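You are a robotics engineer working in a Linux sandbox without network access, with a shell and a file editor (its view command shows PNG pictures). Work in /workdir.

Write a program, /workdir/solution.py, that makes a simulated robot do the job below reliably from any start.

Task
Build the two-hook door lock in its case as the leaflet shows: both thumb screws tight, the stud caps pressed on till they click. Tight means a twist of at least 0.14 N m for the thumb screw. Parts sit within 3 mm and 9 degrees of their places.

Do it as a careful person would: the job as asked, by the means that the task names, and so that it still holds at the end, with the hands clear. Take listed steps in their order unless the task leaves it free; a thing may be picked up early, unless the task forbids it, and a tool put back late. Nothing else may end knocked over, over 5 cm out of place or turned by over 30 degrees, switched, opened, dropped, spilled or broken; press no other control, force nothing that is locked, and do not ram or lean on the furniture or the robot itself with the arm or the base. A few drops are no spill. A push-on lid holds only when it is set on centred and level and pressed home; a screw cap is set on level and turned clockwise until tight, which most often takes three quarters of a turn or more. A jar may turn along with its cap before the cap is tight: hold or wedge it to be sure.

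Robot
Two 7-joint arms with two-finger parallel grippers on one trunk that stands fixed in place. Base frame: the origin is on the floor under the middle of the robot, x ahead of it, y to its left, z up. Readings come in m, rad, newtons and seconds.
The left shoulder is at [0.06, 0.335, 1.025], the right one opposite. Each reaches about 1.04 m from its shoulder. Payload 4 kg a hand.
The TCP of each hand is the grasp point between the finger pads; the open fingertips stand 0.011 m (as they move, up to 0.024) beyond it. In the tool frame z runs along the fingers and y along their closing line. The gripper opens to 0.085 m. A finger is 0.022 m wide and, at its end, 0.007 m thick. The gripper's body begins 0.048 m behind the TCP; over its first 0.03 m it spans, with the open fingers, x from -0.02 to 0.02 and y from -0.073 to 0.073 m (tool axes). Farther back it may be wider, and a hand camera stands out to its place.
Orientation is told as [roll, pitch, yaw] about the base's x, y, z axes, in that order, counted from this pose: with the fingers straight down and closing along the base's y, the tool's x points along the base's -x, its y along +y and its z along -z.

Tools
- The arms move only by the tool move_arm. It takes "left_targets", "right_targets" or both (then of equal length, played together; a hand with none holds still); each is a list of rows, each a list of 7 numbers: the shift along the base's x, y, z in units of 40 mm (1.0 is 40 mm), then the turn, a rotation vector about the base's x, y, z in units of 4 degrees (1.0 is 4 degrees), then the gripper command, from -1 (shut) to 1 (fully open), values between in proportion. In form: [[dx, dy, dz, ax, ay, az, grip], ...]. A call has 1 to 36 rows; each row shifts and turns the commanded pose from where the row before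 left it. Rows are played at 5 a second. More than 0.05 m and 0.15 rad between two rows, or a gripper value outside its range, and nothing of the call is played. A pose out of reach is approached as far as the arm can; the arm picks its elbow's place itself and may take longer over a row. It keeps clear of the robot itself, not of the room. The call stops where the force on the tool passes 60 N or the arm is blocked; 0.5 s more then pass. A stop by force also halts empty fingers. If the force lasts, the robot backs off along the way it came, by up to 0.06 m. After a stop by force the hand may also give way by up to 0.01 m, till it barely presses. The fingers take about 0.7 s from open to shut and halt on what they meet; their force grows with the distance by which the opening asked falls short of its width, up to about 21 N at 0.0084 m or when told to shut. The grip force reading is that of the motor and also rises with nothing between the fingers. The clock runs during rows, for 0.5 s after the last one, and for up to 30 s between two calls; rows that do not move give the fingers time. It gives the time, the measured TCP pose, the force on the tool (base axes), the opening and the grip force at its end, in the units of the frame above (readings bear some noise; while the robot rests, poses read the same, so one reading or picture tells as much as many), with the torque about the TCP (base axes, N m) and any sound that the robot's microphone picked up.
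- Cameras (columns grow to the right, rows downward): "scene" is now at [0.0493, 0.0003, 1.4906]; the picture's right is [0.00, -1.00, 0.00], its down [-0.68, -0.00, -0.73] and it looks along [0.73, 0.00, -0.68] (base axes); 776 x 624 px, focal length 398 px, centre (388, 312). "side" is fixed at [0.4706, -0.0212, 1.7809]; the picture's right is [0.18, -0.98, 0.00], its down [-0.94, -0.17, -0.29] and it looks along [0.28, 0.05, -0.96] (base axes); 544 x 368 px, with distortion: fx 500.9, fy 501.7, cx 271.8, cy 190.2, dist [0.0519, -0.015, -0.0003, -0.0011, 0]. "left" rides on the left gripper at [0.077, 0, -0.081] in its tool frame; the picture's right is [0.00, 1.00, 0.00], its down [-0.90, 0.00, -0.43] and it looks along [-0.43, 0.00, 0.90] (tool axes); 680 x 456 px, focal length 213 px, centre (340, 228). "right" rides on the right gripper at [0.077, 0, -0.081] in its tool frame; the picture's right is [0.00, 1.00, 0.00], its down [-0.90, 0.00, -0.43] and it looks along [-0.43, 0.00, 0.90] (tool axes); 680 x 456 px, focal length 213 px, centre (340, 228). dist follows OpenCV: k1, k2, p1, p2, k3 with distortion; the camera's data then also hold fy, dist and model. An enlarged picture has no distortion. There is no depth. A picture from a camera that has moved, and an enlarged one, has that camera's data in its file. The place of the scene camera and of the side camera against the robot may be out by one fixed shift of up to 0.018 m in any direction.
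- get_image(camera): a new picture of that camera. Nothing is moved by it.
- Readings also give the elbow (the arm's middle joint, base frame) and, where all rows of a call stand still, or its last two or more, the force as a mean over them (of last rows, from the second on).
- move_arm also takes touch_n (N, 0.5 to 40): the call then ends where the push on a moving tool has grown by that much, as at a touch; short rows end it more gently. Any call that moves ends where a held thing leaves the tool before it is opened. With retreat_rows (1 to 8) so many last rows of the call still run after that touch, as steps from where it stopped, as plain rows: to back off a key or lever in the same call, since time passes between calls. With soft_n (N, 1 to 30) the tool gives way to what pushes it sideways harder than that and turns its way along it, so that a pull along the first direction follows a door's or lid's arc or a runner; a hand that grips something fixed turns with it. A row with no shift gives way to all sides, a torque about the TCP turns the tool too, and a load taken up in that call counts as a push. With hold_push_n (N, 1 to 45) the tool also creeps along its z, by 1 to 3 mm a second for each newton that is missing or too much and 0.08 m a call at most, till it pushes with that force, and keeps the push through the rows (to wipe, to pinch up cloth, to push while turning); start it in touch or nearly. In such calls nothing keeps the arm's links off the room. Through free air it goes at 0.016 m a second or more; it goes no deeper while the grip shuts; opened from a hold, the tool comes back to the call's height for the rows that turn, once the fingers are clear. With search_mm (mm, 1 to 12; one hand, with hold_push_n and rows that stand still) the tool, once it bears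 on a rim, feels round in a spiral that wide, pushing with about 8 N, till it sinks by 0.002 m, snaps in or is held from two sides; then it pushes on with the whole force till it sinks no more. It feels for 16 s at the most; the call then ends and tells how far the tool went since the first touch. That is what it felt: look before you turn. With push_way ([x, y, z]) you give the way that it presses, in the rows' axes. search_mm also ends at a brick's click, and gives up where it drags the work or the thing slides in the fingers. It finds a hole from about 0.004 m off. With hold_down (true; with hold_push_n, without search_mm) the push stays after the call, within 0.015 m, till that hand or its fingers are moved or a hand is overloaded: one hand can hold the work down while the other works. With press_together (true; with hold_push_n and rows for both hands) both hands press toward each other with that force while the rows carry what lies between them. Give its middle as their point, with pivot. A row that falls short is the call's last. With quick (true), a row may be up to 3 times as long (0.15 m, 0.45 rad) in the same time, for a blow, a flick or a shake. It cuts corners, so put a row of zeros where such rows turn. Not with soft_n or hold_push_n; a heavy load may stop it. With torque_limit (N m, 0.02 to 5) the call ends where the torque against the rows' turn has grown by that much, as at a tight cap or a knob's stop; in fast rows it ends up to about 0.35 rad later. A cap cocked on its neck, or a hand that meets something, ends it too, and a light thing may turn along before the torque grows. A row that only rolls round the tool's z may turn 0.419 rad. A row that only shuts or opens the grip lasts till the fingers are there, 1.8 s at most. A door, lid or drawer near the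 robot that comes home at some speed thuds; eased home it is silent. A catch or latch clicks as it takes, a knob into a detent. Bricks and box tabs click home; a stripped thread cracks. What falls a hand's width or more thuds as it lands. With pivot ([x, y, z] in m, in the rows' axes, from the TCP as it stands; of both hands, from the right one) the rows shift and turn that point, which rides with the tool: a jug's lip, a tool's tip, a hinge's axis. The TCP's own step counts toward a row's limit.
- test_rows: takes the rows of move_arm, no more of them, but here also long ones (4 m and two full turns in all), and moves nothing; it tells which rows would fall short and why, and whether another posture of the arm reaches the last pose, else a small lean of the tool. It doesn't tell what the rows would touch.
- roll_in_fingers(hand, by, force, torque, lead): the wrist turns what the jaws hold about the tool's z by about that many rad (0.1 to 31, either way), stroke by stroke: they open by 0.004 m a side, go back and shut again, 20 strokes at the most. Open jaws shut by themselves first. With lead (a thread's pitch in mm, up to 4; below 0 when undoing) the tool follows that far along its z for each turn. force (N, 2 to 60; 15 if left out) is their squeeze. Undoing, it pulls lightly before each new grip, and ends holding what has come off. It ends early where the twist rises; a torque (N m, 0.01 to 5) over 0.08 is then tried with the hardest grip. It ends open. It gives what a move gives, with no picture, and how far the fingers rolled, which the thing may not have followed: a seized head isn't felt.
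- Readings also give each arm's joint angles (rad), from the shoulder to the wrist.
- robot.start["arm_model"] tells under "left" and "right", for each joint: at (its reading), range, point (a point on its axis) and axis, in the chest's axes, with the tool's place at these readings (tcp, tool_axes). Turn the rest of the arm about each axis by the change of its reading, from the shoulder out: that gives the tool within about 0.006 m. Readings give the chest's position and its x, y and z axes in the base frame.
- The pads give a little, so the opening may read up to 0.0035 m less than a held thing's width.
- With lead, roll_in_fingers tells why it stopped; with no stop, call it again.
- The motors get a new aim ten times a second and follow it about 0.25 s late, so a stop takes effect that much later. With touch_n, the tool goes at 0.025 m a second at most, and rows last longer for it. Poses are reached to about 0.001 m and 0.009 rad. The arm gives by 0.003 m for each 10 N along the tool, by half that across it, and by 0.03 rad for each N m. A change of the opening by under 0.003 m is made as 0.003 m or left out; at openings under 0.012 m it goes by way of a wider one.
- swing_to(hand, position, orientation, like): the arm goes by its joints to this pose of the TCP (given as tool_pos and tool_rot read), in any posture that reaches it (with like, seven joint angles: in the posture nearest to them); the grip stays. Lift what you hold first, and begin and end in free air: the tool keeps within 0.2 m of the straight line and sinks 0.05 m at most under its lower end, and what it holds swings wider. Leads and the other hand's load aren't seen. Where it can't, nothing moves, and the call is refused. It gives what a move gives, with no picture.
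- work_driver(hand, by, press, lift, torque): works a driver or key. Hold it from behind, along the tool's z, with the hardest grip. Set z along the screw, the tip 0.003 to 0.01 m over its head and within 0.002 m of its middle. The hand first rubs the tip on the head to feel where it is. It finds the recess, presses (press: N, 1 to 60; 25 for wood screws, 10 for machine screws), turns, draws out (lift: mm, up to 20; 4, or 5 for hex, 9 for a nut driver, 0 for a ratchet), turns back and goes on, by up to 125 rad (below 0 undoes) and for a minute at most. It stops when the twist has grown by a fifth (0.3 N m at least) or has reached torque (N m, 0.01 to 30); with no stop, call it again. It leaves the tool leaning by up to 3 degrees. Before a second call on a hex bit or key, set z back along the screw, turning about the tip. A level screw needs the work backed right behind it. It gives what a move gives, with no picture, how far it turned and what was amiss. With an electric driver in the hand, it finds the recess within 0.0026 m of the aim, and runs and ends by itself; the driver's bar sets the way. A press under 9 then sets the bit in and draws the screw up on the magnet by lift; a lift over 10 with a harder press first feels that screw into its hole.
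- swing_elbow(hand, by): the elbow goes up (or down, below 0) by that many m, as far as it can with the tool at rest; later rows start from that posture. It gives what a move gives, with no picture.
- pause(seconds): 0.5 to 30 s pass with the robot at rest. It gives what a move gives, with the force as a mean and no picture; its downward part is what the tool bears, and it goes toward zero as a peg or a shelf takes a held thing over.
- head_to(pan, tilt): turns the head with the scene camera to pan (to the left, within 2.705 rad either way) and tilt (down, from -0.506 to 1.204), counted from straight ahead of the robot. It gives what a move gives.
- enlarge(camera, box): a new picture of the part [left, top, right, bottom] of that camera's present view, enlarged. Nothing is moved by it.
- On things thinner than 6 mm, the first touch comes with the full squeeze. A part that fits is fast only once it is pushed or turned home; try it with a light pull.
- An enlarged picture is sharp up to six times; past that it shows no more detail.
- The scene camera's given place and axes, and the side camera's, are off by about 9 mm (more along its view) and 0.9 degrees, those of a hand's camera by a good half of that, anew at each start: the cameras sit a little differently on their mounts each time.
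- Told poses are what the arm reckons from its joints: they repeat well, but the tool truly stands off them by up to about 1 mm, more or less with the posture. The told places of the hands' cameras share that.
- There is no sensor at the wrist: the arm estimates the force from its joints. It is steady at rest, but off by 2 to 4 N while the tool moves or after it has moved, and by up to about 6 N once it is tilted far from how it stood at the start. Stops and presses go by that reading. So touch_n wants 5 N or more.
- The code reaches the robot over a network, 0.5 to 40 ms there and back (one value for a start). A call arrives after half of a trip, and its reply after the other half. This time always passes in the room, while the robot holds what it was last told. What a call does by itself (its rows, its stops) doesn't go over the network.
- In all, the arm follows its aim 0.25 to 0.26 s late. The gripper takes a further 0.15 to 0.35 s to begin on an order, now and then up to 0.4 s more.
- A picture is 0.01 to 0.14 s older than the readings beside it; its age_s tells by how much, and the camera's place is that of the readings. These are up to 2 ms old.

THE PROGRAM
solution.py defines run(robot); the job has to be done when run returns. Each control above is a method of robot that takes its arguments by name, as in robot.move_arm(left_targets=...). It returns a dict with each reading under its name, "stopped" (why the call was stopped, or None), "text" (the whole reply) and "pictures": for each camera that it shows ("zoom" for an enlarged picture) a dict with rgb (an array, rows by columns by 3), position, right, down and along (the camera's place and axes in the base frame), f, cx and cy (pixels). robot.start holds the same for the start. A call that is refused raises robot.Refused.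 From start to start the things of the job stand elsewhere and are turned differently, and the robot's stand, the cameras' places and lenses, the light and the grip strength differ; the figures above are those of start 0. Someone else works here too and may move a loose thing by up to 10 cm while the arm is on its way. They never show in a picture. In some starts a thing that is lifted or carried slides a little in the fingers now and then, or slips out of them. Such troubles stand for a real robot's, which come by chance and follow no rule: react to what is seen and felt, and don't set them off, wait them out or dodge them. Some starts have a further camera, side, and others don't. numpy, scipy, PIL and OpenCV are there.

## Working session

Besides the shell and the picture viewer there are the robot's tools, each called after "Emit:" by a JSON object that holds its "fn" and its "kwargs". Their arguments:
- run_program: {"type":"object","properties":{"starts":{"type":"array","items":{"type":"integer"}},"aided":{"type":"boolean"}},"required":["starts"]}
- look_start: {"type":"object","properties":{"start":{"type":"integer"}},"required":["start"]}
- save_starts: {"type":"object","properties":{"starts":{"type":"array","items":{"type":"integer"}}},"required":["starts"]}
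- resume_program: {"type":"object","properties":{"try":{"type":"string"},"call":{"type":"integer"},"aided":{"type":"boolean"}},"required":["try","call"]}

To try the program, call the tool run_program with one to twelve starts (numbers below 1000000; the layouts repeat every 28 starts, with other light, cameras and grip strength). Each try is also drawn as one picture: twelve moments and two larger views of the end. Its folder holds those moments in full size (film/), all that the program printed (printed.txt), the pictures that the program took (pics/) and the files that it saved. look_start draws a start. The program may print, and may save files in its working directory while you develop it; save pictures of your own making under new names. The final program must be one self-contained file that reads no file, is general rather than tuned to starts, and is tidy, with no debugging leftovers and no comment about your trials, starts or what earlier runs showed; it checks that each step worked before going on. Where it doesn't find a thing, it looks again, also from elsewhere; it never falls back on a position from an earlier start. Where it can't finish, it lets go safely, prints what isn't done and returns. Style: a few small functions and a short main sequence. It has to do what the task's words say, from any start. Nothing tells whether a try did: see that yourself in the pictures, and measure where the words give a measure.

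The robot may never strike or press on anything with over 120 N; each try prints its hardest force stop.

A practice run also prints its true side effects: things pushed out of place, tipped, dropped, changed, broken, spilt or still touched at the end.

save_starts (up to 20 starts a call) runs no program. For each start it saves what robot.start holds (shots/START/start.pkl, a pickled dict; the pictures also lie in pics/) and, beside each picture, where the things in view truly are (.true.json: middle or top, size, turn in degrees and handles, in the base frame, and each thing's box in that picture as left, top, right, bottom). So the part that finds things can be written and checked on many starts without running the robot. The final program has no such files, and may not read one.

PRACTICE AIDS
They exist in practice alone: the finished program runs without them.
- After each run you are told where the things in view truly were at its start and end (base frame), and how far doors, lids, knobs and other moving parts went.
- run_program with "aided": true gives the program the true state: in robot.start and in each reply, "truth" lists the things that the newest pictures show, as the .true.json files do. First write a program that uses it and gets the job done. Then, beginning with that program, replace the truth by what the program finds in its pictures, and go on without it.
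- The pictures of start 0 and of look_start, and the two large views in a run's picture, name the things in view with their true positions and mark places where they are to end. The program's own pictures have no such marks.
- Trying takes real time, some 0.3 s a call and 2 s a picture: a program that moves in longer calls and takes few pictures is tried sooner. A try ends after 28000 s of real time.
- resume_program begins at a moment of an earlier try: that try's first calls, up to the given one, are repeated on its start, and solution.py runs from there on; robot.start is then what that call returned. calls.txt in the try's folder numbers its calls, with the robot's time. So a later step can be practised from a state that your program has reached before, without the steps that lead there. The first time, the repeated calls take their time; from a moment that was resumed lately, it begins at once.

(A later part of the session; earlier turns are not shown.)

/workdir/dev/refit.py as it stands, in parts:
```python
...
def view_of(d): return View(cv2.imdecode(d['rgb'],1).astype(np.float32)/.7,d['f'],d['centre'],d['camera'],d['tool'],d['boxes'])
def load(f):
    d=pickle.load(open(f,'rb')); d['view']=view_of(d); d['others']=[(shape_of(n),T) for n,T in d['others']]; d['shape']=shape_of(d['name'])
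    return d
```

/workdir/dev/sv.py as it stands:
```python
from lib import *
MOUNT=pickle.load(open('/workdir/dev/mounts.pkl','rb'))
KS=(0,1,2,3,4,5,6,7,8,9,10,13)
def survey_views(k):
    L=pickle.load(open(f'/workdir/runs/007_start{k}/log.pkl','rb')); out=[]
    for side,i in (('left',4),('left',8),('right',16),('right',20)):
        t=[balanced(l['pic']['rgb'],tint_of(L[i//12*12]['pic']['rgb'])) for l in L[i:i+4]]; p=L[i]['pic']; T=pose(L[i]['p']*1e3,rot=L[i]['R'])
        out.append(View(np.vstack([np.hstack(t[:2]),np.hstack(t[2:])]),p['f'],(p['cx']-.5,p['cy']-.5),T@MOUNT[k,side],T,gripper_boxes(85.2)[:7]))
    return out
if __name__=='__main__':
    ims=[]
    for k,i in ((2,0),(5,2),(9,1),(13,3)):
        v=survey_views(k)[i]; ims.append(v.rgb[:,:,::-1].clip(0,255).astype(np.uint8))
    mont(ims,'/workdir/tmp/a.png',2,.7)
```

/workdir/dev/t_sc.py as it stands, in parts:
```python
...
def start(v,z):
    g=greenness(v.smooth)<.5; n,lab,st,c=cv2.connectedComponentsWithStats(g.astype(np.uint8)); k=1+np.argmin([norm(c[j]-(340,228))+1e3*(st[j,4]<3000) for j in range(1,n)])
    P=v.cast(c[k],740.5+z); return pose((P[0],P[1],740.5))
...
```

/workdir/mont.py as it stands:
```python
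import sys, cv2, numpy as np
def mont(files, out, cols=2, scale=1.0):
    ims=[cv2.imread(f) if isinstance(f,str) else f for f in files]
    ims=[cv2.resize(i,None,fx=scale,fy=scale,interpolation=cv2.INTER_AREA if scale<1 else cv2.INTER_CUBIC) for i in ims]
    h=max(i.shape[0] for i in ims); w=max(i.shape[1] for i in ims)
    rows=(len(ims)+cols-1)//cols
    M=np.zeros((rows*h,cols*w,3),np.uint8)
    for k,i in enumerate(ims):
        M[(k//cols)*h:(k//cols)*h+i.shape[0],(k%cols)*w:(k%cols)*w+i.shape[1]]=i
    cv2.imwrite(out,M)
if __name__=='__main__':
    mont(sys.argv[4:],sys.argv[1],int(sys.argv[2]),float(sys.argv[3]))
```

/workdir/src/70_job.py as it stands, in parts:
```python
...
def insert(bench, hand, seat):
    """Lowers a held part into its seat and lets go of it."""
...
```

```bash
cd /workdir && ls runs/023_start18/pics | head -40; cat runs/023_start18/log.txt | head -30; cat runs/023_start18/pics/016_left.json; echo; cat runs/023_start18/pics/000_left.json; python mont.py tmp/m.png 2 1 runs/023_start18/pics/016_left.png runs/023_start18/pics/017_zoom.png runs/023_start18/pics/018_zoom.png runs/023_start18/pics/019_zoom.png
```

```text
000_left.json
000_left.png
000_right.json
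000_right.png
000_scene.json
000_scene.png
000_side.json
000_side.png
016_left.json
016_left.png
017_zoom.json
017_zoom.png
018_zoom.json
018_zoom.png
019_zoom.json
019_zoom.png
035_left.json
035_left.png
036_zoom.json
036_zoom.png
037_zoom.json
037_zoom.png
038_zoom.json
038_zoom.png
053_left.json
053_left.png
054_zoom.json
054_zoom.png
056_zoom.json
056_zoom.png
057_zoom.json
057_zoom.png
072_left.json
072_left.png
073_zoom.json
073_zoom.png
075_zoom.json
075_zoom.png
076_zoom.json
076_zoom.png
0s c0 o0 STEP 1 get_ready
8s c1 o0    tuck left [ 203.  407. 1413.]
16s c3 o0    tuck right [ 205. -406. 1413.]
18s c5 o0    tuck left [ 228.  400. 1404.]
20s c7 o0    tuck left [ 253.  389. 1394.]
25s c16 o0    gauge 0.06
25s c16 o0 TROUBLE the left camera does not show its fingers
31s c17 o0    tuck left [ 202.  407. 1413.]
33s c19 o0    tuck right [ 205. -406. 1413.]
35s c21 o0    tuck left [ 230.  397. 1404.]
36s c23 o0    tuck left [ 258.  385. 1392.]
42s c32 o0    gauge 0.04
42s c32 o0 TROUBLE the left camera does not show its fingers
48s c33 o0    tuck left [ 203.  404. 1413.]
50s c35 o0    tuck right [ 205. -406. 1413.]
51s c37 o0    tuck left [ 230.  396. 1404.]
53s c39 o0    tuck left [ 256.  384. 1393.]
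58s c48 o0    gauge 0.09
58s c48 o0 TROUBLE the left camera does not show its fingers
64s c49 o0    tuck left [ 204.  404. 1413.]
66s c51 o0    tuck right [ 205. -406. 1413.]
67s c53 o0    tuck left [ 230.  400. 1403.]
69s c55 o0    tuck left [ 256.  387. 1393.]
74s c64 o0    gauge 0.06
74s c64 o0 TROUBLE the left camera does not show its fingers
80s c65 o0    tuck left [ 203.  407. 1413.]
82s c67 o0    tuck right [ 205. -406. 1413.]
84s c69 o0    tuck left [ 230.  398. 1404.]
86s c71 o0    tuck left [ 256.  386. 1393.]
90s c80 o0    gauge 0.06
{"position": [0.6515, 0.378, 1.0012], "right": [1.0, -0.0032, -0.0002], "down": [-0.0028, -0.9003, 0.4354], "along": [-0.0015, -0.4354, -0.9003], "f": 213.1, "cx": 340.0, "cy": 228.0, "age_s": 0.04}
{"position": [0.421, 0.2178, 1.0726], "right": [0.0, 1.0, -0.0013], "down": [0.9027, 0.0005, 0.4304], "along": [0.4304, -0.0011, -0.9027], "f": 213.1, "cx": 340.0, "cy": 228.0, "age_s": 0.023}
```

View /workdir/tmp/m.png

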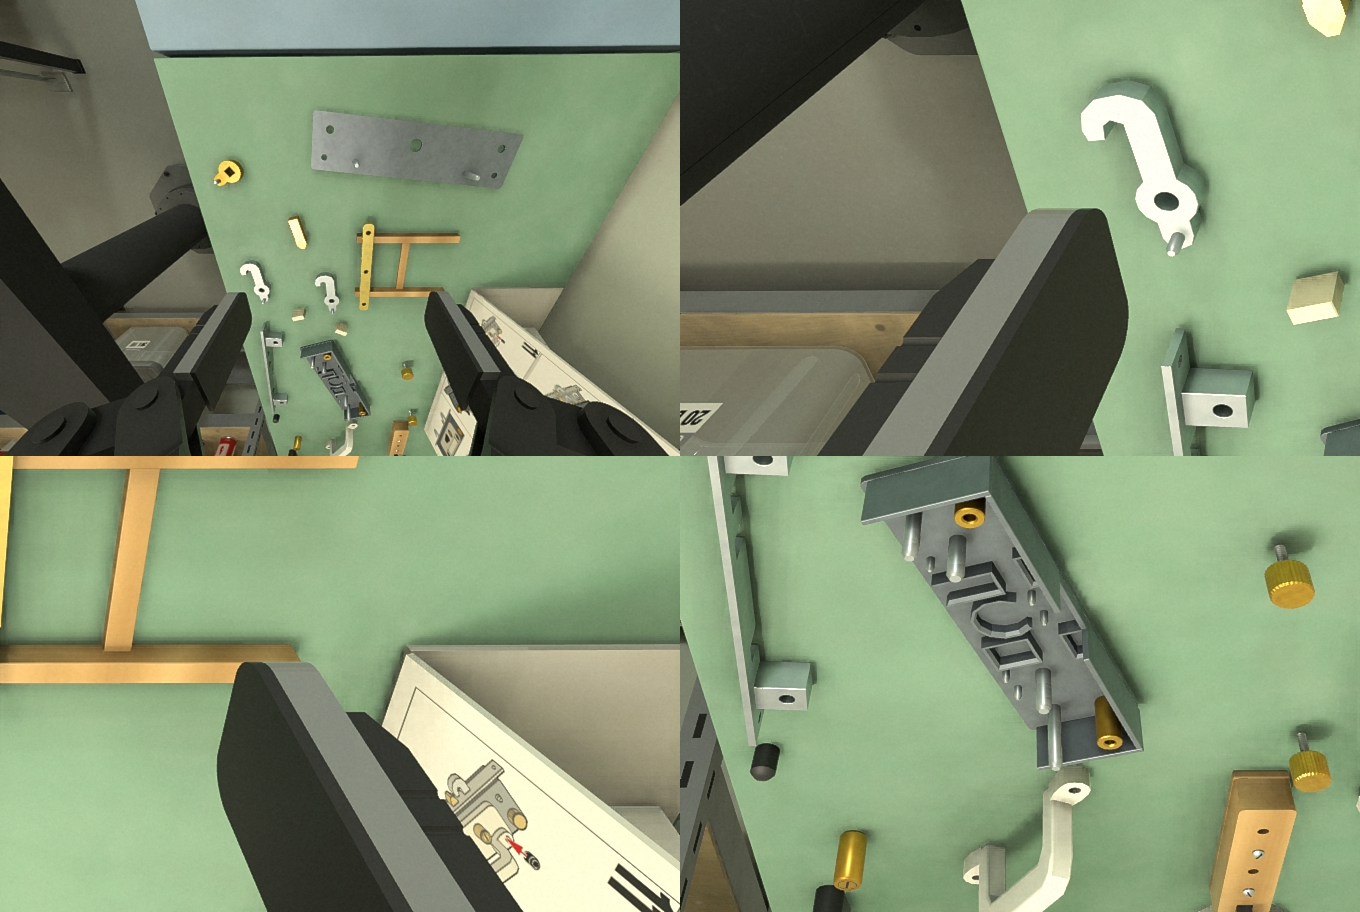

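```bash
cd /workdir && for s in 19 20 21; do ls runs/023_start$s/pics | sed -n 7,12p | tr '\n' ' '; echo; done; f19=$(ls runs/023_start19/pics/*_left.png | sed -n 2p); f20=$(ls runs/023_start20/pics/*_left.png | sed -n 2p); cat ${f19%.png}.json; echo; cat ${f20%.png}.json; echo; python mont.py tmp/m.png 2 1 runs/023_start18/pics/016_left.png $f19 runs/023_start18/pics/000_left.png runs/023_start18/pics/000_right.png; head -30 runs/023_start18/calls.txt | cut -c1-220
```

```text
000_side.json 000_side.png 016_left.json 016_left.png 017_zoom.json 017_zoom.png 
000_side.json 000_side.png 016_left.json 016_left.png 017_zoom.json 017_zoom.png 
000_side.json 000_side.png 016_left.json 016_left.png 017_zoom.json 017_zoom.png 
{"position": [0.6498, 0.3771, 1.0032], "right": [1.0, -0.004, 0.0011], "down": [-0.0041, -0.9042, 0.4271], "along": [-0.0007, -0.4271, -0.9042], "f": 213.1, "cx": 340.0, "cy": 228.0, "age_s": 0.044}
{"position": [0.6502, 0.3766, 1.0021], "right": [1.0, -0.0004, -0.0043], "down": [0.0015, -0.905, 0.4256], "along": [-0.0041, -0.4256, -0.9049], "f": 213.1, "cx": 340.0, "cy": 228.0, "age_s": 0.043}
1 8.0 s swing_to
2 8.8 s swing_elbow
3 16.4 s swing_to
4 17.2 s swing_elbow
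5 18.3 s move_arm
6 19.1 s swing_elbow
7 20.0 s move_arm
8 20.9 s swing_elbow
9 21.8 s move_arm
10 22.9 s move_arm
11 23.9 s move_arm
12 25.2 s move_arm
13 25.2 s get_image
14 25.3 s enlarge
15 25.3 s enlarge
16 25.4 s enlarge
17 31.4 s swing_to
18 32.3 s swing_elbow
19 33.0 s swing_to
20 33.8 s swing_elbow
21 34.8 s move_arm
22 35.6 s swing_elbow
23 36.5 s move_arm
24 37.4 s swing_elbow
25 38.4 s move_arm
26 39.4 s move_arm
27 40.3 s move_arm
28 41.6 s move_arm
29 41.7 s get_image
30 41.7 s enlarge
```

View /workdir/tmp/m.png

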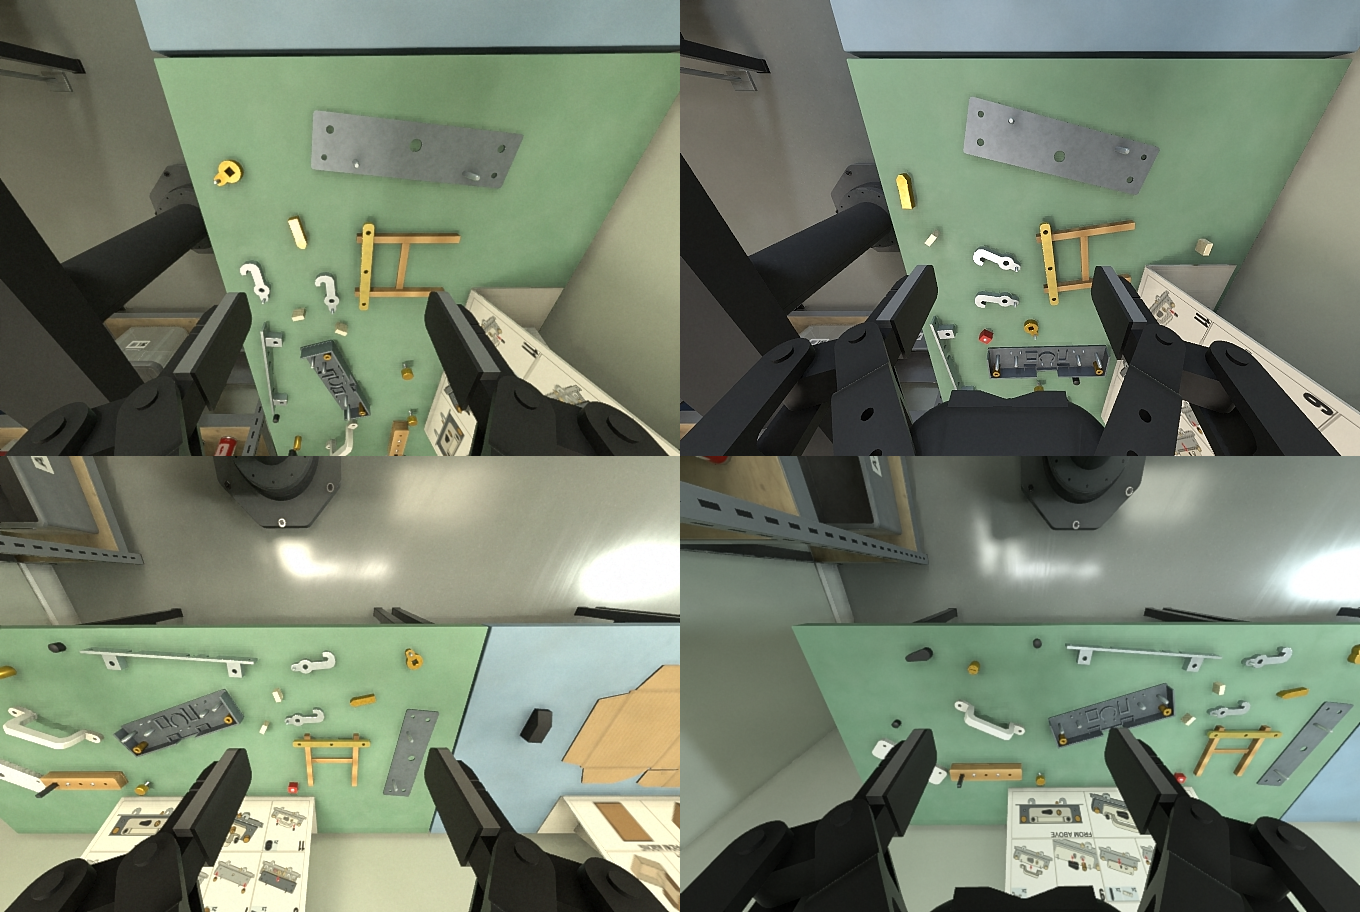

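```bash
cd /workdir && cat dev/lib.py | head -50; cat dev/refit.py; ls shots; cat > dev/t_g0.py <<'E'
import pickle,glob,numpy as np,sys,re
sys.path.insert(0,'/workdir')
seen={}
for f in sorted(glob.glob('runs/0[12]*_start*/ck_*.pkl')):
    k=int(re.search(r'start(\d+)',f).group(1))
    if k in seen: continue
    try: d=pickle.load(open(f,'rb'))
    except Exception as e: continue
    if all('mount' in h for h in d['hands']): seen[k]=d
np.set_printoptions(suppress=True,precision=1,linewidth=200)
from scipy.spatial.transform import Rotation as R
nom=np.eye(4); nom[:3,:3]=np.array([[0,1,0],[-.9025,0,-.4307],[-.4307,0,.9025]]).T; nom[:3,3]=(77,0,-81)
for k,d in sorted(seen.items()):
    print(k,*[f"{(np.linalg.inv(nom)@h['mount'])[:3,3]} {R.from_matrix((np.linalg.inv(nom)@h['mount'])[:3,:3]).as_rotvec(degrees=True)}" for h in d['hands']],sep='  |  ')
E
python dev/t_g0.py
```

```text
import sys,glob,pickle,json,time,os
sys.path.insert(0,'/workdir')
for f in sorted(glob.glob('/workdir/src/*.py')): exec(compile(open(f).read(),f,'exec'))
from mont import mont
np.set_printoptions(suppress=True,linewidth=200,precision=2)
def told(p): return pose(np.array(p['position'])*1e3,rot=np.array([p['right'],p['down'],p['along']]).T)
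def draw(v,items,im=None,r=12,others=()):
    im=v.rgb[:,:,::-1].clip(0,255).astype(np.uint8).copy() if im is None else im
    for shape,T in items:
        c=contour(shape,T,v,others,spacing=4,most=900)
        for u,o in zip(v.project(c.points),c.outline): cv2.circle(im,tuple(np.round(u*16).astype(int)),r,(255,0,255) if o else (255,200,0),-1,cv2.LINE_AA,4)
    return im
NAMES={'lock case':'case','lock hook':'hook','guide block':'guide','drive hub':'hub','strike plunger':'plunger','detent block':'detent','drive bar':'bar','faceplate':'faceplate','lock cover':'cover','square spindle':'spindle','backplate':'backplate','key cylinder':'cylinder','thumb lever':'lever','pull handle':'handle','thumb screw':'screw','stud cap':'cap'}
def truth_pose(t):
    k=NAMES[t['name']]; s=SHAPES[k]
    return k,pose(np.array(t['centre'])*1e3,t['yaw'])@pose(-s.middle)
def truth(k):
    out={}
    for f in glob.glob(f'/workdir/shots/{k%28}/pics/*.true.json'):
        for t in json.load(open(f))['things']:
            if t['name'] in NAMES: out[tuple(t['centre'])]=truth_pose(t)+(t['tilt'],)
    return list(out.values())
import sys,pickle,glob; sys.path.insert(0,'/workdir/dev')
from lib import *
def shape_of(n): return SHAPES[n] if isinstance(n,str) else Assembly([(SHAPES[k],T) for k,T in n])
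def view_of(d): return View(cv2.imdecode(d['rgb'],1).astype(np.float32)/.7,d['f'],d['centre'],d['camera'],d['tool'],d['boxes'])
def load(f):
    d=pickle.load(open(f,'rb')); d['view']=view_of(d); d['others']=[(shape_of(n),T) for n,T in d['others']]; d['shape']=shape_of(d['name'])
    return d
0
1
10
11
12
13
2
3
4
5
6
7
8
9
0  |  [ 2.2  4.1 -8.5] [-0.1  0.6 -0.1]  |  [ 1.6 -1.3 -1.7] [ 0.2  0.1 -0.3]
1  |  [0.1 2.1 1.8] [ 0.3  0.1 -0.5]  |  [ 6.  -4.2 -4.8] [ 0.1  0.3 -0. ]
2  |  [ 4.3 -0.3  9.7] [ 0.4  0.4 -0. ]  |  [ -3.6   1.6 -12.2] [-0.5 -0.4  0.7]
3  |  [-2.1 -0.4 -8.9] [-0.3  0.1  0.2]  |  [-1.8 -0.9 -1.2] [ 0.8 -0.3 -0. ]
4  |  [-0.  -3.3  2.7] [ 0.  -0.3 -0.2]  |  [-2.4 -2.2  1.9] [-0.2 -0.1  0.5]
6  |  [ 4.9 -4.5  1.5] [ 0.3 -0.1 -0.2]  |  [-0.1  0.5 -8.9] [ 0.3 -0.5 -0.3]
8  |  [-3.   1.5  1.7] [-0.  -0.6 -0.3]  |  [1.4 2.7 5.3] [-0.1  0.8 -0.3]
14  |  [ 0.9 -6.9 -2.3] [ 0.2 -0.  -0.2]  |  [ 5.6 -5.3 10.6] [-0.  -0.1 -0.1]
15  |  [-3.1 -2.5  3. ] [0.4 0.4 0. ]  |  [-0.3  1.6 -5.2] [ 0.1 -0.6 -0.5]
16  |  [ 0.7  1.  -9.1] [-0.4  0.4 -0.2]  |  [ 1.6  2.5 -3.2] [-0.1 -0.8 -0.1]
17  |  [1.3 2.7 0.8] [ 0.4 -0.7 -0.8]  |  [ -1.3   3.3 -13.1] [-0.7  0.5 -0.7]
19  |  [2.6 2.1 0.2] [-0.1  0.1 -0.4]  |  [-4.3  1.6  2.5] [-0.  -0.3  0.5]
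20  |  [ 2.8 -2.8 -3.2] [-0.2  0.1 -0.3]  |  [-3.5  2.9 -2.5] [ 0.2 -0.4 -0.4]
21  |  [-1.3  3.4  4.1] [-0.2 -0.   0. ]  |  [ 4.1 -7.  -0.3] [ 0.6  0.5 -0.4]
```

```bash
cd /workdir && cat dev/lg.sh; grep -E "STEP|TROUBLE|SURVEY|PICK|SETDOWN|VERIFY|heard|text" runs/023_start20/log.txt | cut -c1-230 | head -120
```

```text
#!/bin/sh
# lg.sh run-dir... : short log
for d in "$@"; do echo "== $d"; grep -v '^ *File\|^    \|~~~\|CHECKPOINT\|keys:' $d/log.txt | cut -c1-${W:-200}; done
0s c0 o0 STEP 1 get_ready
42s c31 o0 STEP 2 survey
64s c55 o0 SURVEY wanted 22 found 21
105s c85 o0 SURVEY wanted ['rack'] found []
121s c107 o0 SURVEY wanted ['rack'] found []
121s c107 o0 STEP 3 set_up_case
121s c107 o0 PICK faceplate [536.6  44.3 740. ] [ -0.   -0.  -97.7]
141s c119 o1   SETDOWN faceplate [ 580. -400.  740.] [ 0.  0. 90.]
151s c122 o1   text: move_arm stopped in row 5 (right hand): the held thing left the tool; the commanded pose is now the measured one
151s c122 o1 TROUBLE the faceplate slipped out of the fingers
179s c151 o1 SURVEY wanted ['faceplate', 'rack'] found [('faceplate', '[575.9 -85.3 740. ] [  0.    0.  120.9]')]
229s c190 o2 SURVEY wanted ['rack'] found []
245s c212 o2 SURVEY wanted ['rack'] found []
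245s c212 o2 PICK faceplate [576.3 -85.6 740. ] [  0.   0. 121.]
282s c225 o3   SETDOWN faceplate [ 580. -400.  740.] [ 0.  0. 90.]
286s c227 o3   text: move_arm stopped in row 8 (right hand): the held thing left the tool; the commanded pose is now the measured one
286s c227 o3 TROUBLE the faceplate slipped out of the fingers
310s c254 o3 SURVEY wanted ['faceplate', 'rack'] found [('faceplate', '[ 616.6 -398.5  760. ] [69.5 69.  69. ]')]
343s c286 o4 SURVEY wanted ['rack'] found []
359s c308 o4 SURVEY wanted ['rack'] found []
359s c308 o4 PICK case [723.9 -43.4 740. ] [  -0.    -0.  -102.6]
394s c321 o5   SETDOWN case [550.  40. 740.] [ 0.  0. 90.]
415s c329 o6 STEP 4 fit_part plunger
415s c329 o6 PICK plunger [546.4 396.4 740. ] [ -0.   -0.  -93.4]
458s c357 o11   VERIFY plunger 0.66 [ 0.1  1.5  1.4 -0.1  0.3 -0.7] level [ 0.2  0.8 -0.7]
458s c357 o11 STEP 5 fit_part detent
458s c357 o11 PICK detent [660.7 113.3 740. ] [ 0.   0.  85.5]
496s c381 o16   VERIFY detent 0.67 [-0.5  0.2 -0.6  0.8 -0.1 -0.2] level [-0.5 -0.3 -0.5]
496s c381 o16 STEP 6 fit_part guide
496s c381 o16 PICK guide [533.4 314.  740. ] [ 0.   0.  30.6]
539s c399 o17   text: move_arm stopped in row 1 (left hand): the held thing left the tool; the commanded pose is now the measured one
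539s c399 o17 TROUBLE the guide slipped out of the fingers
554s c422 o17 SURVEY wanted ['guide', 'rack'] found []
585s c452 o17 SURVEY wanted ['guide', 'rack'] found []
602s c474 o17 SURVEY wanted ['guide', 'rack'] found [('guide', '[846.5 198.  744. ] [-69.6  68.7 -68.7]')]
622s c482 o18 PICK guide [686.4 337.6 740. ] [0.  0.  3.7]
688s c510 o23   VERIFY guide 0.70 [-0.2 -0.9  0.5  0.2 -0.2 -0.1] level [-0.2 -0.7  0. ]
688s c510 o23 STEP 7 fit_part guide
688s c510 o23 PICK cover [767.8 213.  749.2] [ -0.1  -0.6 -85.4]
709s c517 o24 TROUBLE the fingers did not close on the cover
731s c542 o24 SURVEY wanted ['guide', 'cover', 'rack'] found [('cover', '[767.8 213.3 749.4] [ -0.1  -0.6 -85.3]')]
776s c576 o25 SURVEY wanted ['guide', 'rack'] found []
794s c598 o25 SURVEY wanted ['guide', 'rack'] found [('guide', '[855.8 204.7 744. ] [  -1.6  126.6 -126.6]')]
794s c598 o25 TROUBLE no hand can take the guide there
811s c620 o25 SURVEY wanted ['guide', 'rack'] found []
843s c650 o25 SURVEY wanted ['guide', 'rack'] found []
860s c672 o25 SURVEY wanted ['guide', 'rack'] found [('guide', '[855.4 205.9 744. ] [  -1.6  126.5 -126.5]')]
860s c672 o25 TROUBLE no hand can take the guide there
878s c695 o25 SURVEY wanted ['guide', 'rack'] found []
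907s c725 o25 SURVEY wanted ['guide', 'rack'] found []
926s c748 o25 SURVEY wanted ['guide', 'rack'] found [('guide', '[855.9 207.3 744. ] [  -2.1  126.3 -126.3]')]
926s c748 o25 TROUBLE no hand can take the guide there
944s c771 o25 SURVEY wanted 18 found 16
1191s c883 o40 SURVEY wanted ['guide', 'rack'] found []
1208s c905 o40 SURVEY wanted ['guide', 'rack'] found [('guide', '[846.5 197.5 744. ] [-69.8  68.5 -68.5]')]
1208s c905 o40 TROUBLE no hand can take the guide there
1227s c928 o40 SURVEY wanted ['guide', 'rack'] found []
1257s c958 o40 SURVEY wanted ['guide', 'rack'] found []
1275s c981 o40 SURVEY wanted ['guide', 'rack'] found [('guide', '[855.8 207.  744. ] [  -1.5  126.6 -126.6]')]
1275s c981 o40 TROUBLE no hand can take the guide there
1294s c1004 o40 SURVEY wanted ['guide', 'rack'] found []
1324s c1035 o40 SURVEY wanted ['guide', 'rack'] found []
1342s c1058 o40 SURVEY wanted ['guide', 'rack'] found [('guide', '[855.7 204.8 744. ] [  -0.3  127.2 -127.2]')]
1342s c1058 o40 TROUBLE no hand can take the guide there
1361s c1081 o40 SURVEY wanted ['guide', 'rack'] found []
1392s c1112 o40 SURVEY wanted ['guide', 'rack'] found []
1410s c1135 o40 SURVEY wanted ['guide', 'rack'] found [('guide', '[855.3 204.9 744. ] [  -0.9  126.9 -126.9]')]
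1410s c1135 o40 TROUBLE no hand can take the guide there
1429s c1158 o40 SURVEY wanted 18 found 16
1661s c1266 o55 SURVEY wanted ['guide', 'rack'] found []
1678s c1288 o55 SURVEY wanted ['guide', 'rack'] found [('guide', '[855.7 205.8 744. ] [  -1.6  126.6 -126.6]')]
1678s c1288 o55 TROUBLE no hand can take the guide there
1696s c1311 o55 SURVEY wanted ['guide', 'rack'] found []
1725s c1341 o55 SURVEY wanted ['guide', 'rack'] found []
1743s c1364 o55 SURVEY wanted ['guide', 'rack'] found [('rack', '[758.  181.3 740. ] [ 0.   0.  94.4]'), ('guide', '[856.1 205.5 744. ] [  -0.6  127.  -127. ]')]
1743s c1364 o55 TROUBLE no hand can take the guide there
1743s c1364 o55 STEP 8 withdraw
```

```bash
cd /workdir && ls runs/023_start20 | tr '\n' ' ' | cut -c1-1500; ls runs/023_start20/film; cat dev/t_sv.py; cat > dev/showsv.py <<'E'
import sys; sys.path.insert(0,'/workdir/dev')
from refit import *
d=pickle.load(open(sys.argv[1],'rb')); ims=[]
for v in d['views']:
    im=view_of(v).rgb[:,:,::-1].clip(0,255).astype(np.uint8); ims.append(cv2.resize(im,None,fx=float(sys.argv[2]) if len(sys.argv)>2 else .6,fy=float(sys.argv[2]) if len(sys.argv)>2 else .6,interpolation=cv2.INTER_AREA))
cv2.imwrite('/workdir/tmp/m.png',np.vstack([np.hstack(ims[:2]),np.hstack(ims[2:])]))
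E
python dev/showsv.py runs/023_start20/s0422.pkl .62
```

```text
calls.txt ck_0000.pkl ck_0031.pkl ck_0107.pkl ck_0329.pkl ck_0357.pkl ck_0381.pkl ck_0510.pkl ck_1364.pkl f001.pkl f002.pkl f003.pkl f004.pkl f005.pkl f006.pkl f007.pkl f008.pkl f009.pkl f010.pkl f011.pkl f012.pkl f013.pkl f014.pkl f015.pkl f016.pkl f017.pkl f018.pkl f019.pkl f020.pkl f021.pkl f022.pkl f023.pkl f024.pkl f025.pkl f026.pkl f027.pkl f028.pkl f029.pkl f030.pkl f031.pkl f032.pkl f033.pkl f034.pkl f035.pkl f036.pkl f037.pkl f038.pkl f039.pkl f040.pkl f041.pkl f042.pkl f043.pkl f044.pkl f045.pkl f046.pkl f047.pkl f048.pkl f049.pkl f050.pkl f051.pkl f052.pkl f053.pkl f054.pkl f055.pkl film film.png log.txt o001.jpg o002.jpg o003.jpg o004.jpg o005.jpg o006.jpg o007.jpg o008.jpg o009.jpg o010.jpg o011.jpg o012.jpg o013.jpg o014.jpg o015.jpg o016.jpg o017.jpg o018.jpg o019.jpg o020.jpg o021.jpg o022.jpg o023.jpg o024.jpg o025.jpg o026.jpg o027.jpg o028.jpg o029.jpg o030.jpg o031.jpg o032.jpg o033.jpg o034.jpg o035.jpg o036.jpg o037.jpg o038.jpg o039.jpg o040.jpg o041.jpg o042.jpg o043.jpg o044.jpg o045.jpg o046.jpg o047.jpg o048.jpg o049.jpg o050.jpg o051.jpg o052.jpg o053.jpg o054.jpg o055.jpg pics printed.txt s0055.pkl s0085.pkl s0107.pkl s0151.pkl s0190.pkl s0212.pkl s0254.pkl s0286.pkl s0308.pkl s0422.pkl s0452.pkl s0474.pkl s0542.pkl s0576.pkl s0598.pkl s0620.pkl s0650.pkl s0672.pkl s0695.pkl s0725.pkl s0748.pkl s0771.pkl s0883.pkl s0905.pkl s0928.pkl s0958.pkl s0981.pkl s1004.pkl s1035.pkl s1058.pkl s1081.pkl s1112.pkl s1135.pkl s1158.pkl s1266.pkl s1288.pkl s1311
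00_0s.png
01_57s.png
02_105s.png
03_171s.png
04_289s.png
05_406s.png
06_627s.png
07_823s.png
08_1020s.png
09_1262s.png
10_1476s.png
11_1748s.png
from sv import *
ALL=[k for k in KINDS.values() for _ in range(k.count)]
def check(k,things):
    msg=[]
    for n,T,tilt in truth(k):
        c=[t for t in things if t.kind.name==n]; m=apply(T,SHAPES[n].middle)
        if not c: msg.append(f'MISSING {n}'); continue
        t=min(c,key=lambda t:norm(t.middle-m)); P=KINDS[n].period
        dy=(bearing(t.pose[:3,0])-bearing(T[:3,0])+P/2)%P-P/2
        if norm(t.middle-m)>3.5 or abs(dy)>5 and n!='cylinder': msg.append(f'{n} off {(t.middle-m).round(1)} {dy:.0f}')
    for n in ('screw','cap','rack','stand'):
        if sum(t.kind.name==n for t in things)!=KINDS[n].count: msg.append('COUNT '+n)
    return msg
if __name__=='__main__':
    out={}
    for k in [int(a) for a in sys.argv[1:]] or KS:
        V=survey_views(k); t0=time.time(); scans=[Scan(v) for v in V]; things=find_things(scans,ALL,[]); tb=Table(scans,things); out[k]=([(t.kind.name,t.pose) for t in things],tb.top,tb.backdrop)
        print(k,f'{time.time()-t0:.0f}s',check(k,things))
        if len(sys.argv)>1:
            ims=[]
            for v,s in zip(V,scans):
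                im=draw(v,[t.body for t in things if v.shows(t.middle[None])[0]]); im[s.stuff]=(0,0,255); ims.append(im)
            mont(ims,'/workdir/tmp/a.png',2,.7)
    if len(sys.argv)==1: pickle.dump(out,open('/workdir/dev/found.pkl','wb'))
```

View /workdir/tmp/m.png

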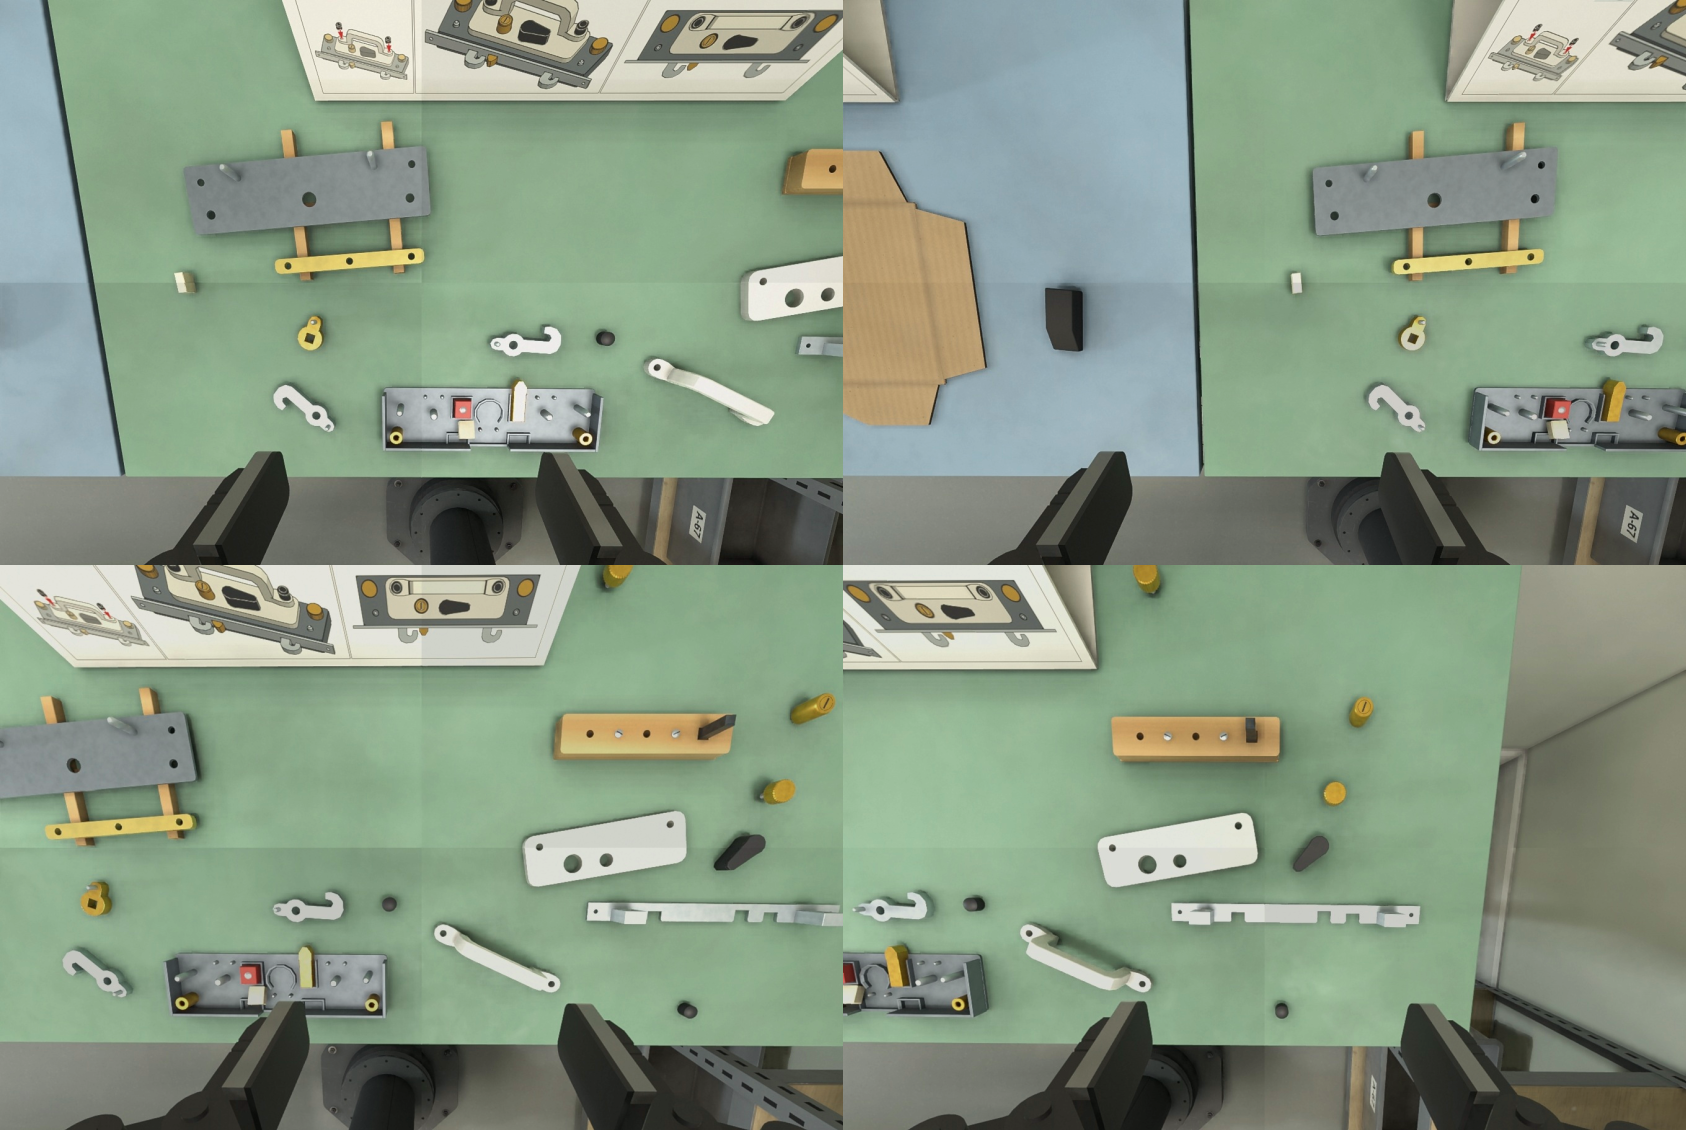

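```bash
cd /workdir; for s in 19 21; do echo == $s; grep -E "TROUBLE|SURVEY|SETDOWN|heard|text|rolled|ELBOW|pressed False" runs/023_start$s/log.txt | cut -c1-170; done
```

```text
== 19
64s c55 o0 SURVEY wanted 22 found 22
98s c63 o1   SETDOWN hook [610. 280. 740.] [  -0.   -0. -120.]
136s c84 o3   SETDOWN detent [ 580. -380.  740.] [0. 0. 0.]
166s c103 o5   SETDOWN case [590.  20. 740.] [ 0.  0. 90.]
358s c211 o22   SETDOWN guide [700. -20. 740.] [ 0.  0. 30.]
364s c214 o22   text: swing_to stopped (left hand): the held thing left the tool; the commanded pose is now the measured one
364s c214 o22 TROUBLE the guide slipped out of the fingers
392s c244 o22 SURVEY wanted ['guide'] found [('guide', '[806.2 195.7 744. ] [-85.8 -32.2  32.2]')]
431s c259 o24   SETDOWN guide [760.  100.  740.4] [  -2.5    9.2 -149.8]
524s c307 o31   text: swing_to stopped (left hand): the held thing left the tool; the commanded pose is now the measured one
524s c307 o31 TROUBLE the hub slipped out of the fingers
541s c331 o31 SURVEY wanted ['hub', 'faceplate'] found [('hub', '[659.1  63.  740. ] [  -0.    -0.  -167.4]'), ('faceplate', '[537.8 -37.7 740. ] [  0.    0.  -84.6]')]
740s c423 o49   text: move_arm stopped in row 5 (left hand): the held thing left the tool; the commanded pose is now the measured one
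740s c423 o49 TROUBLE the bar slipped out of the fingers
763s c449 o49 SURVEY wanted ['bar'] found [('bar', '[686.6 191.6 749.6] [-1.3 -2.  97.7]')]
1093s c601 o76   text: roll_in_fingers fingers rolled: 13.788 | strokes: 5
1093s c601 o76    rolled 31 0.15 [572.4 117.3 794.6] [0.28, -0.24, -0.06] None
1168s c605 o76   text: roll_in_fingers fingers rolled: 15.708 | strokes: 6
1168s c605 o76    rolled 31 0.15 [571.8 117.6 793.6] [0.16, 0.0, -0.09] None
1219s c606 o76   text: roll_in_fingers fingers rolled: 8.308 | strokes: 5 | stopped: the twist at the wrist rose to the torque asked for
1219s c606 o76    rolled 31 0.15 [571.8 117.3 793.2] [-0.12, -0.1, -0.13] None
1231s c607 o76   text: roll_in_fingers fingers rolled: 0.035 | strokes: 2 | stopped: the twist at the wrist rose to the torque asked for
1231s c607 o76    rolled 1 0.25 [571.8 117.  793.5] [-0.21, -0.13, -0.08] None
1242s c608 o76   text: roll_in_fingers fingers rolled: 0.017 | strokes: 2 | stopped: the twist at the wrist rose to the torque asked for
1242s c608 o76    rolled 1 0.15 [571.8 117.  793.7] [-0.04, -0.13, -0.11] None
1328s c620 o79   text: roll_in_fingers fingers rolled: 17.977 | strokes: 6
1328s c620 o79    rolled 31 0.15 [573.6 -74.7 794.4] [-0.13, -0.2, -0.11] None
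1399s c621 o79   text: roll_in_fingers fingers rolled: 15.708 | strokes: 6
1399s c621 o79    rolled 31 0.15 [573.6 -75.2 792.1] [0.07, -0.41, -0.26] None
1436s c622 o79   text: roll_in_fingers fingers rolled: 4.102 | strokes: 4 | stopped: the twist at the wrist rose to the torque asked for
1436s c622 o79    rolled 31 0.15 [573.2 -74.3 791.8] [-0.01, -0.4, -0.05] None
1448s c623 o79   text: roll_in_fingers fingers rolled: 0.035 | strokes: 2 | stopped: the twist at the wrist rose to the torque asked for
1448s c623 o79    rolled 1 0.25 [573.6 -74.7 791.9] [0.13, -0.33, -0.29] None
1459s c624 o79   text: roll_in_fingers fingers rolled: 0.0 | strokes: 2 | stopped: the twist at the wrist rose to the torque asked for
1459s c624 o79    rolled 1 0.15 [573.6 -74.7 792. ] [-0.07, -0.16, -0.25] None
1751s c773 o109   text: move_arm heard: snap
1798s c802 o114   text: move_arm heard: snap
== 21
65s c55 o0 SURVEY wanted 22 found 22
102s c69 o1   SETDOWN case [640.  30. 740.] [  0.   0. 110.]
556s c321 o48   text: move_arm stopped in row 6 (left hand): the held thing left the tool; the commanded pose is now the measured one
556s c321 o48 TROUBLE the cover slipped out of the fingers
589s c351 o48 SURVEY wanted ['cover'] found [('cover', '[654.7 307.  746.9] [  2.3  -2.  -87.1]')]
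612s c362 o50   text: move_arm stopped in row 2 (left hand): the held thing left the tool; the commanded pose is now the measured one
612s c362 o50 TROUBLE the fingers did not close on the cover
634s c388 o50 SURVEY wanted ['cover'] found [('cover', '[639.  305.4 745.4] [  8.5  -8.4 -86.5]')]
650s c397 o52   SETDOWN cover [580. 320. 740.] [ -0.  -0. -90.]
667s c407 o54 TROUBLE the cover is not where it was
689s c433 o54 SURVEY wanted ['cover'] found [('cover', '[550.9 303.  741.2] [  1.6  -0.6 -59.1]')]
718s c447 o56   text: move_arm stopped in row 2 (left hand): the held thing left the tool; the commanded pose is now the measured one
718s c447 o56 TROUBLE the cover slipped out of the fingers
748s c477 o56 SURVEY wanted 12 found 12
1079s c618 o82   text: roll_in_fingers fingers rolled: 17.977 | strokes: 6
1079s c618 o82    rolled 31 0.15 [590.8 114.7 794.1] [0.18, 0.07, 0.12] None
1150s c619 o82   text: roll_in_fingers fingers rolled: 15.882 | strokes: 6
1150s c619 o82    rolled 31 0.15 [591.2 114.7 792.1] [0.1, -0.08, 0.03] None
1186s c620 o82   text: roll_in_fingers fingers rolled: 3.822 | strokes: 4 | stopped: the twist at the wrist rose to the torque asked for
1186s c620 o82    rolled 31 0.15 [590.8 114.7 791.6] [0.12, -0.21, 0.04] None
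1198s c621 o82   text: roll_in_fingers fingers rolled: 0.017 | strokes: 2 | stopped: the twist at the wrist rose to the torque asked for
1198s c621 o82    rolled 1 0.25 [591.1 114.4 791.7] [-0.09, -0.16, -0.04] None
1209s c622 o82   text: roll_in_fingers fingers rolled: 0.0 | strokes: 2 | stopped: the twist at the wrist rose to the torque asked for
1209s c622 o82    rolled 1 0.15 [591.2 114.4 791.8] [0.08, -0.2, 0.0] None
1295s c640 o85   text: roll_in_fingers fingers rolled: 13.439 | strokes: 5
1295s c640 o85    rolled 31 0.15 [655.9 -65.7 795.7] [-0.27, 0.2, 0.13] None
1368s c643 o85   text: roll_in_fingers fingers rolled: 15.708 | strokes: 6
1368s c643 o85    rolled 31 0.15 [656.2 -65.  793.7] [-0.24, -0.15, -0.04] None
1420s c645 o85   text: roll_in_fingers fingers rolled: 8.325 | strokes: 5 | stopped: the twist at the wrist rose to the torque asked for
1420s c645 o85    rolled 31 0.15 [655.8 -65.  792.5] [-0.38, -0.11, -0.16] None
1428s c646 o85   text: roll_in_fingers fingers rolled: 0.995 | strokes: 1
1428s c646 o85    rolled 1 0.25 [656.3 -65.1 792.6] [-0.06, -0.04, -0.07] None
1440s c647 o85   text: roll_in_fingers fingers rolled: 0.035 | strokes: 2 | stopped: the twist at the wrist rose to the torque asked for
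1440s c647 o85    rolled 1 0.15 [656.4 -65.1 792.7] [-0.18, -0.07, -0.11] None
1528s c694 o95    pressed False [ 0.1 -1.6 24.7 -0.4 -0.2  0.2] [-3.3, -0.6, 12.6]
1660s c781 o115   text: swing_to stopped (right hand): the held thing left the tool; the commanded pose is now the measured one
1660s c781 o115 TROUBLE the cap slipped out of the fingers
1680s c806 o115 SURVEY wanted ['cap'] found [('cap', '[ 584.2 -271.5  740. ] [ 0.  0. -0.]')]
1725s c830 o119   text: move_arm heard: snap
1775s c863 o124   text: move_arm heard: snap
```

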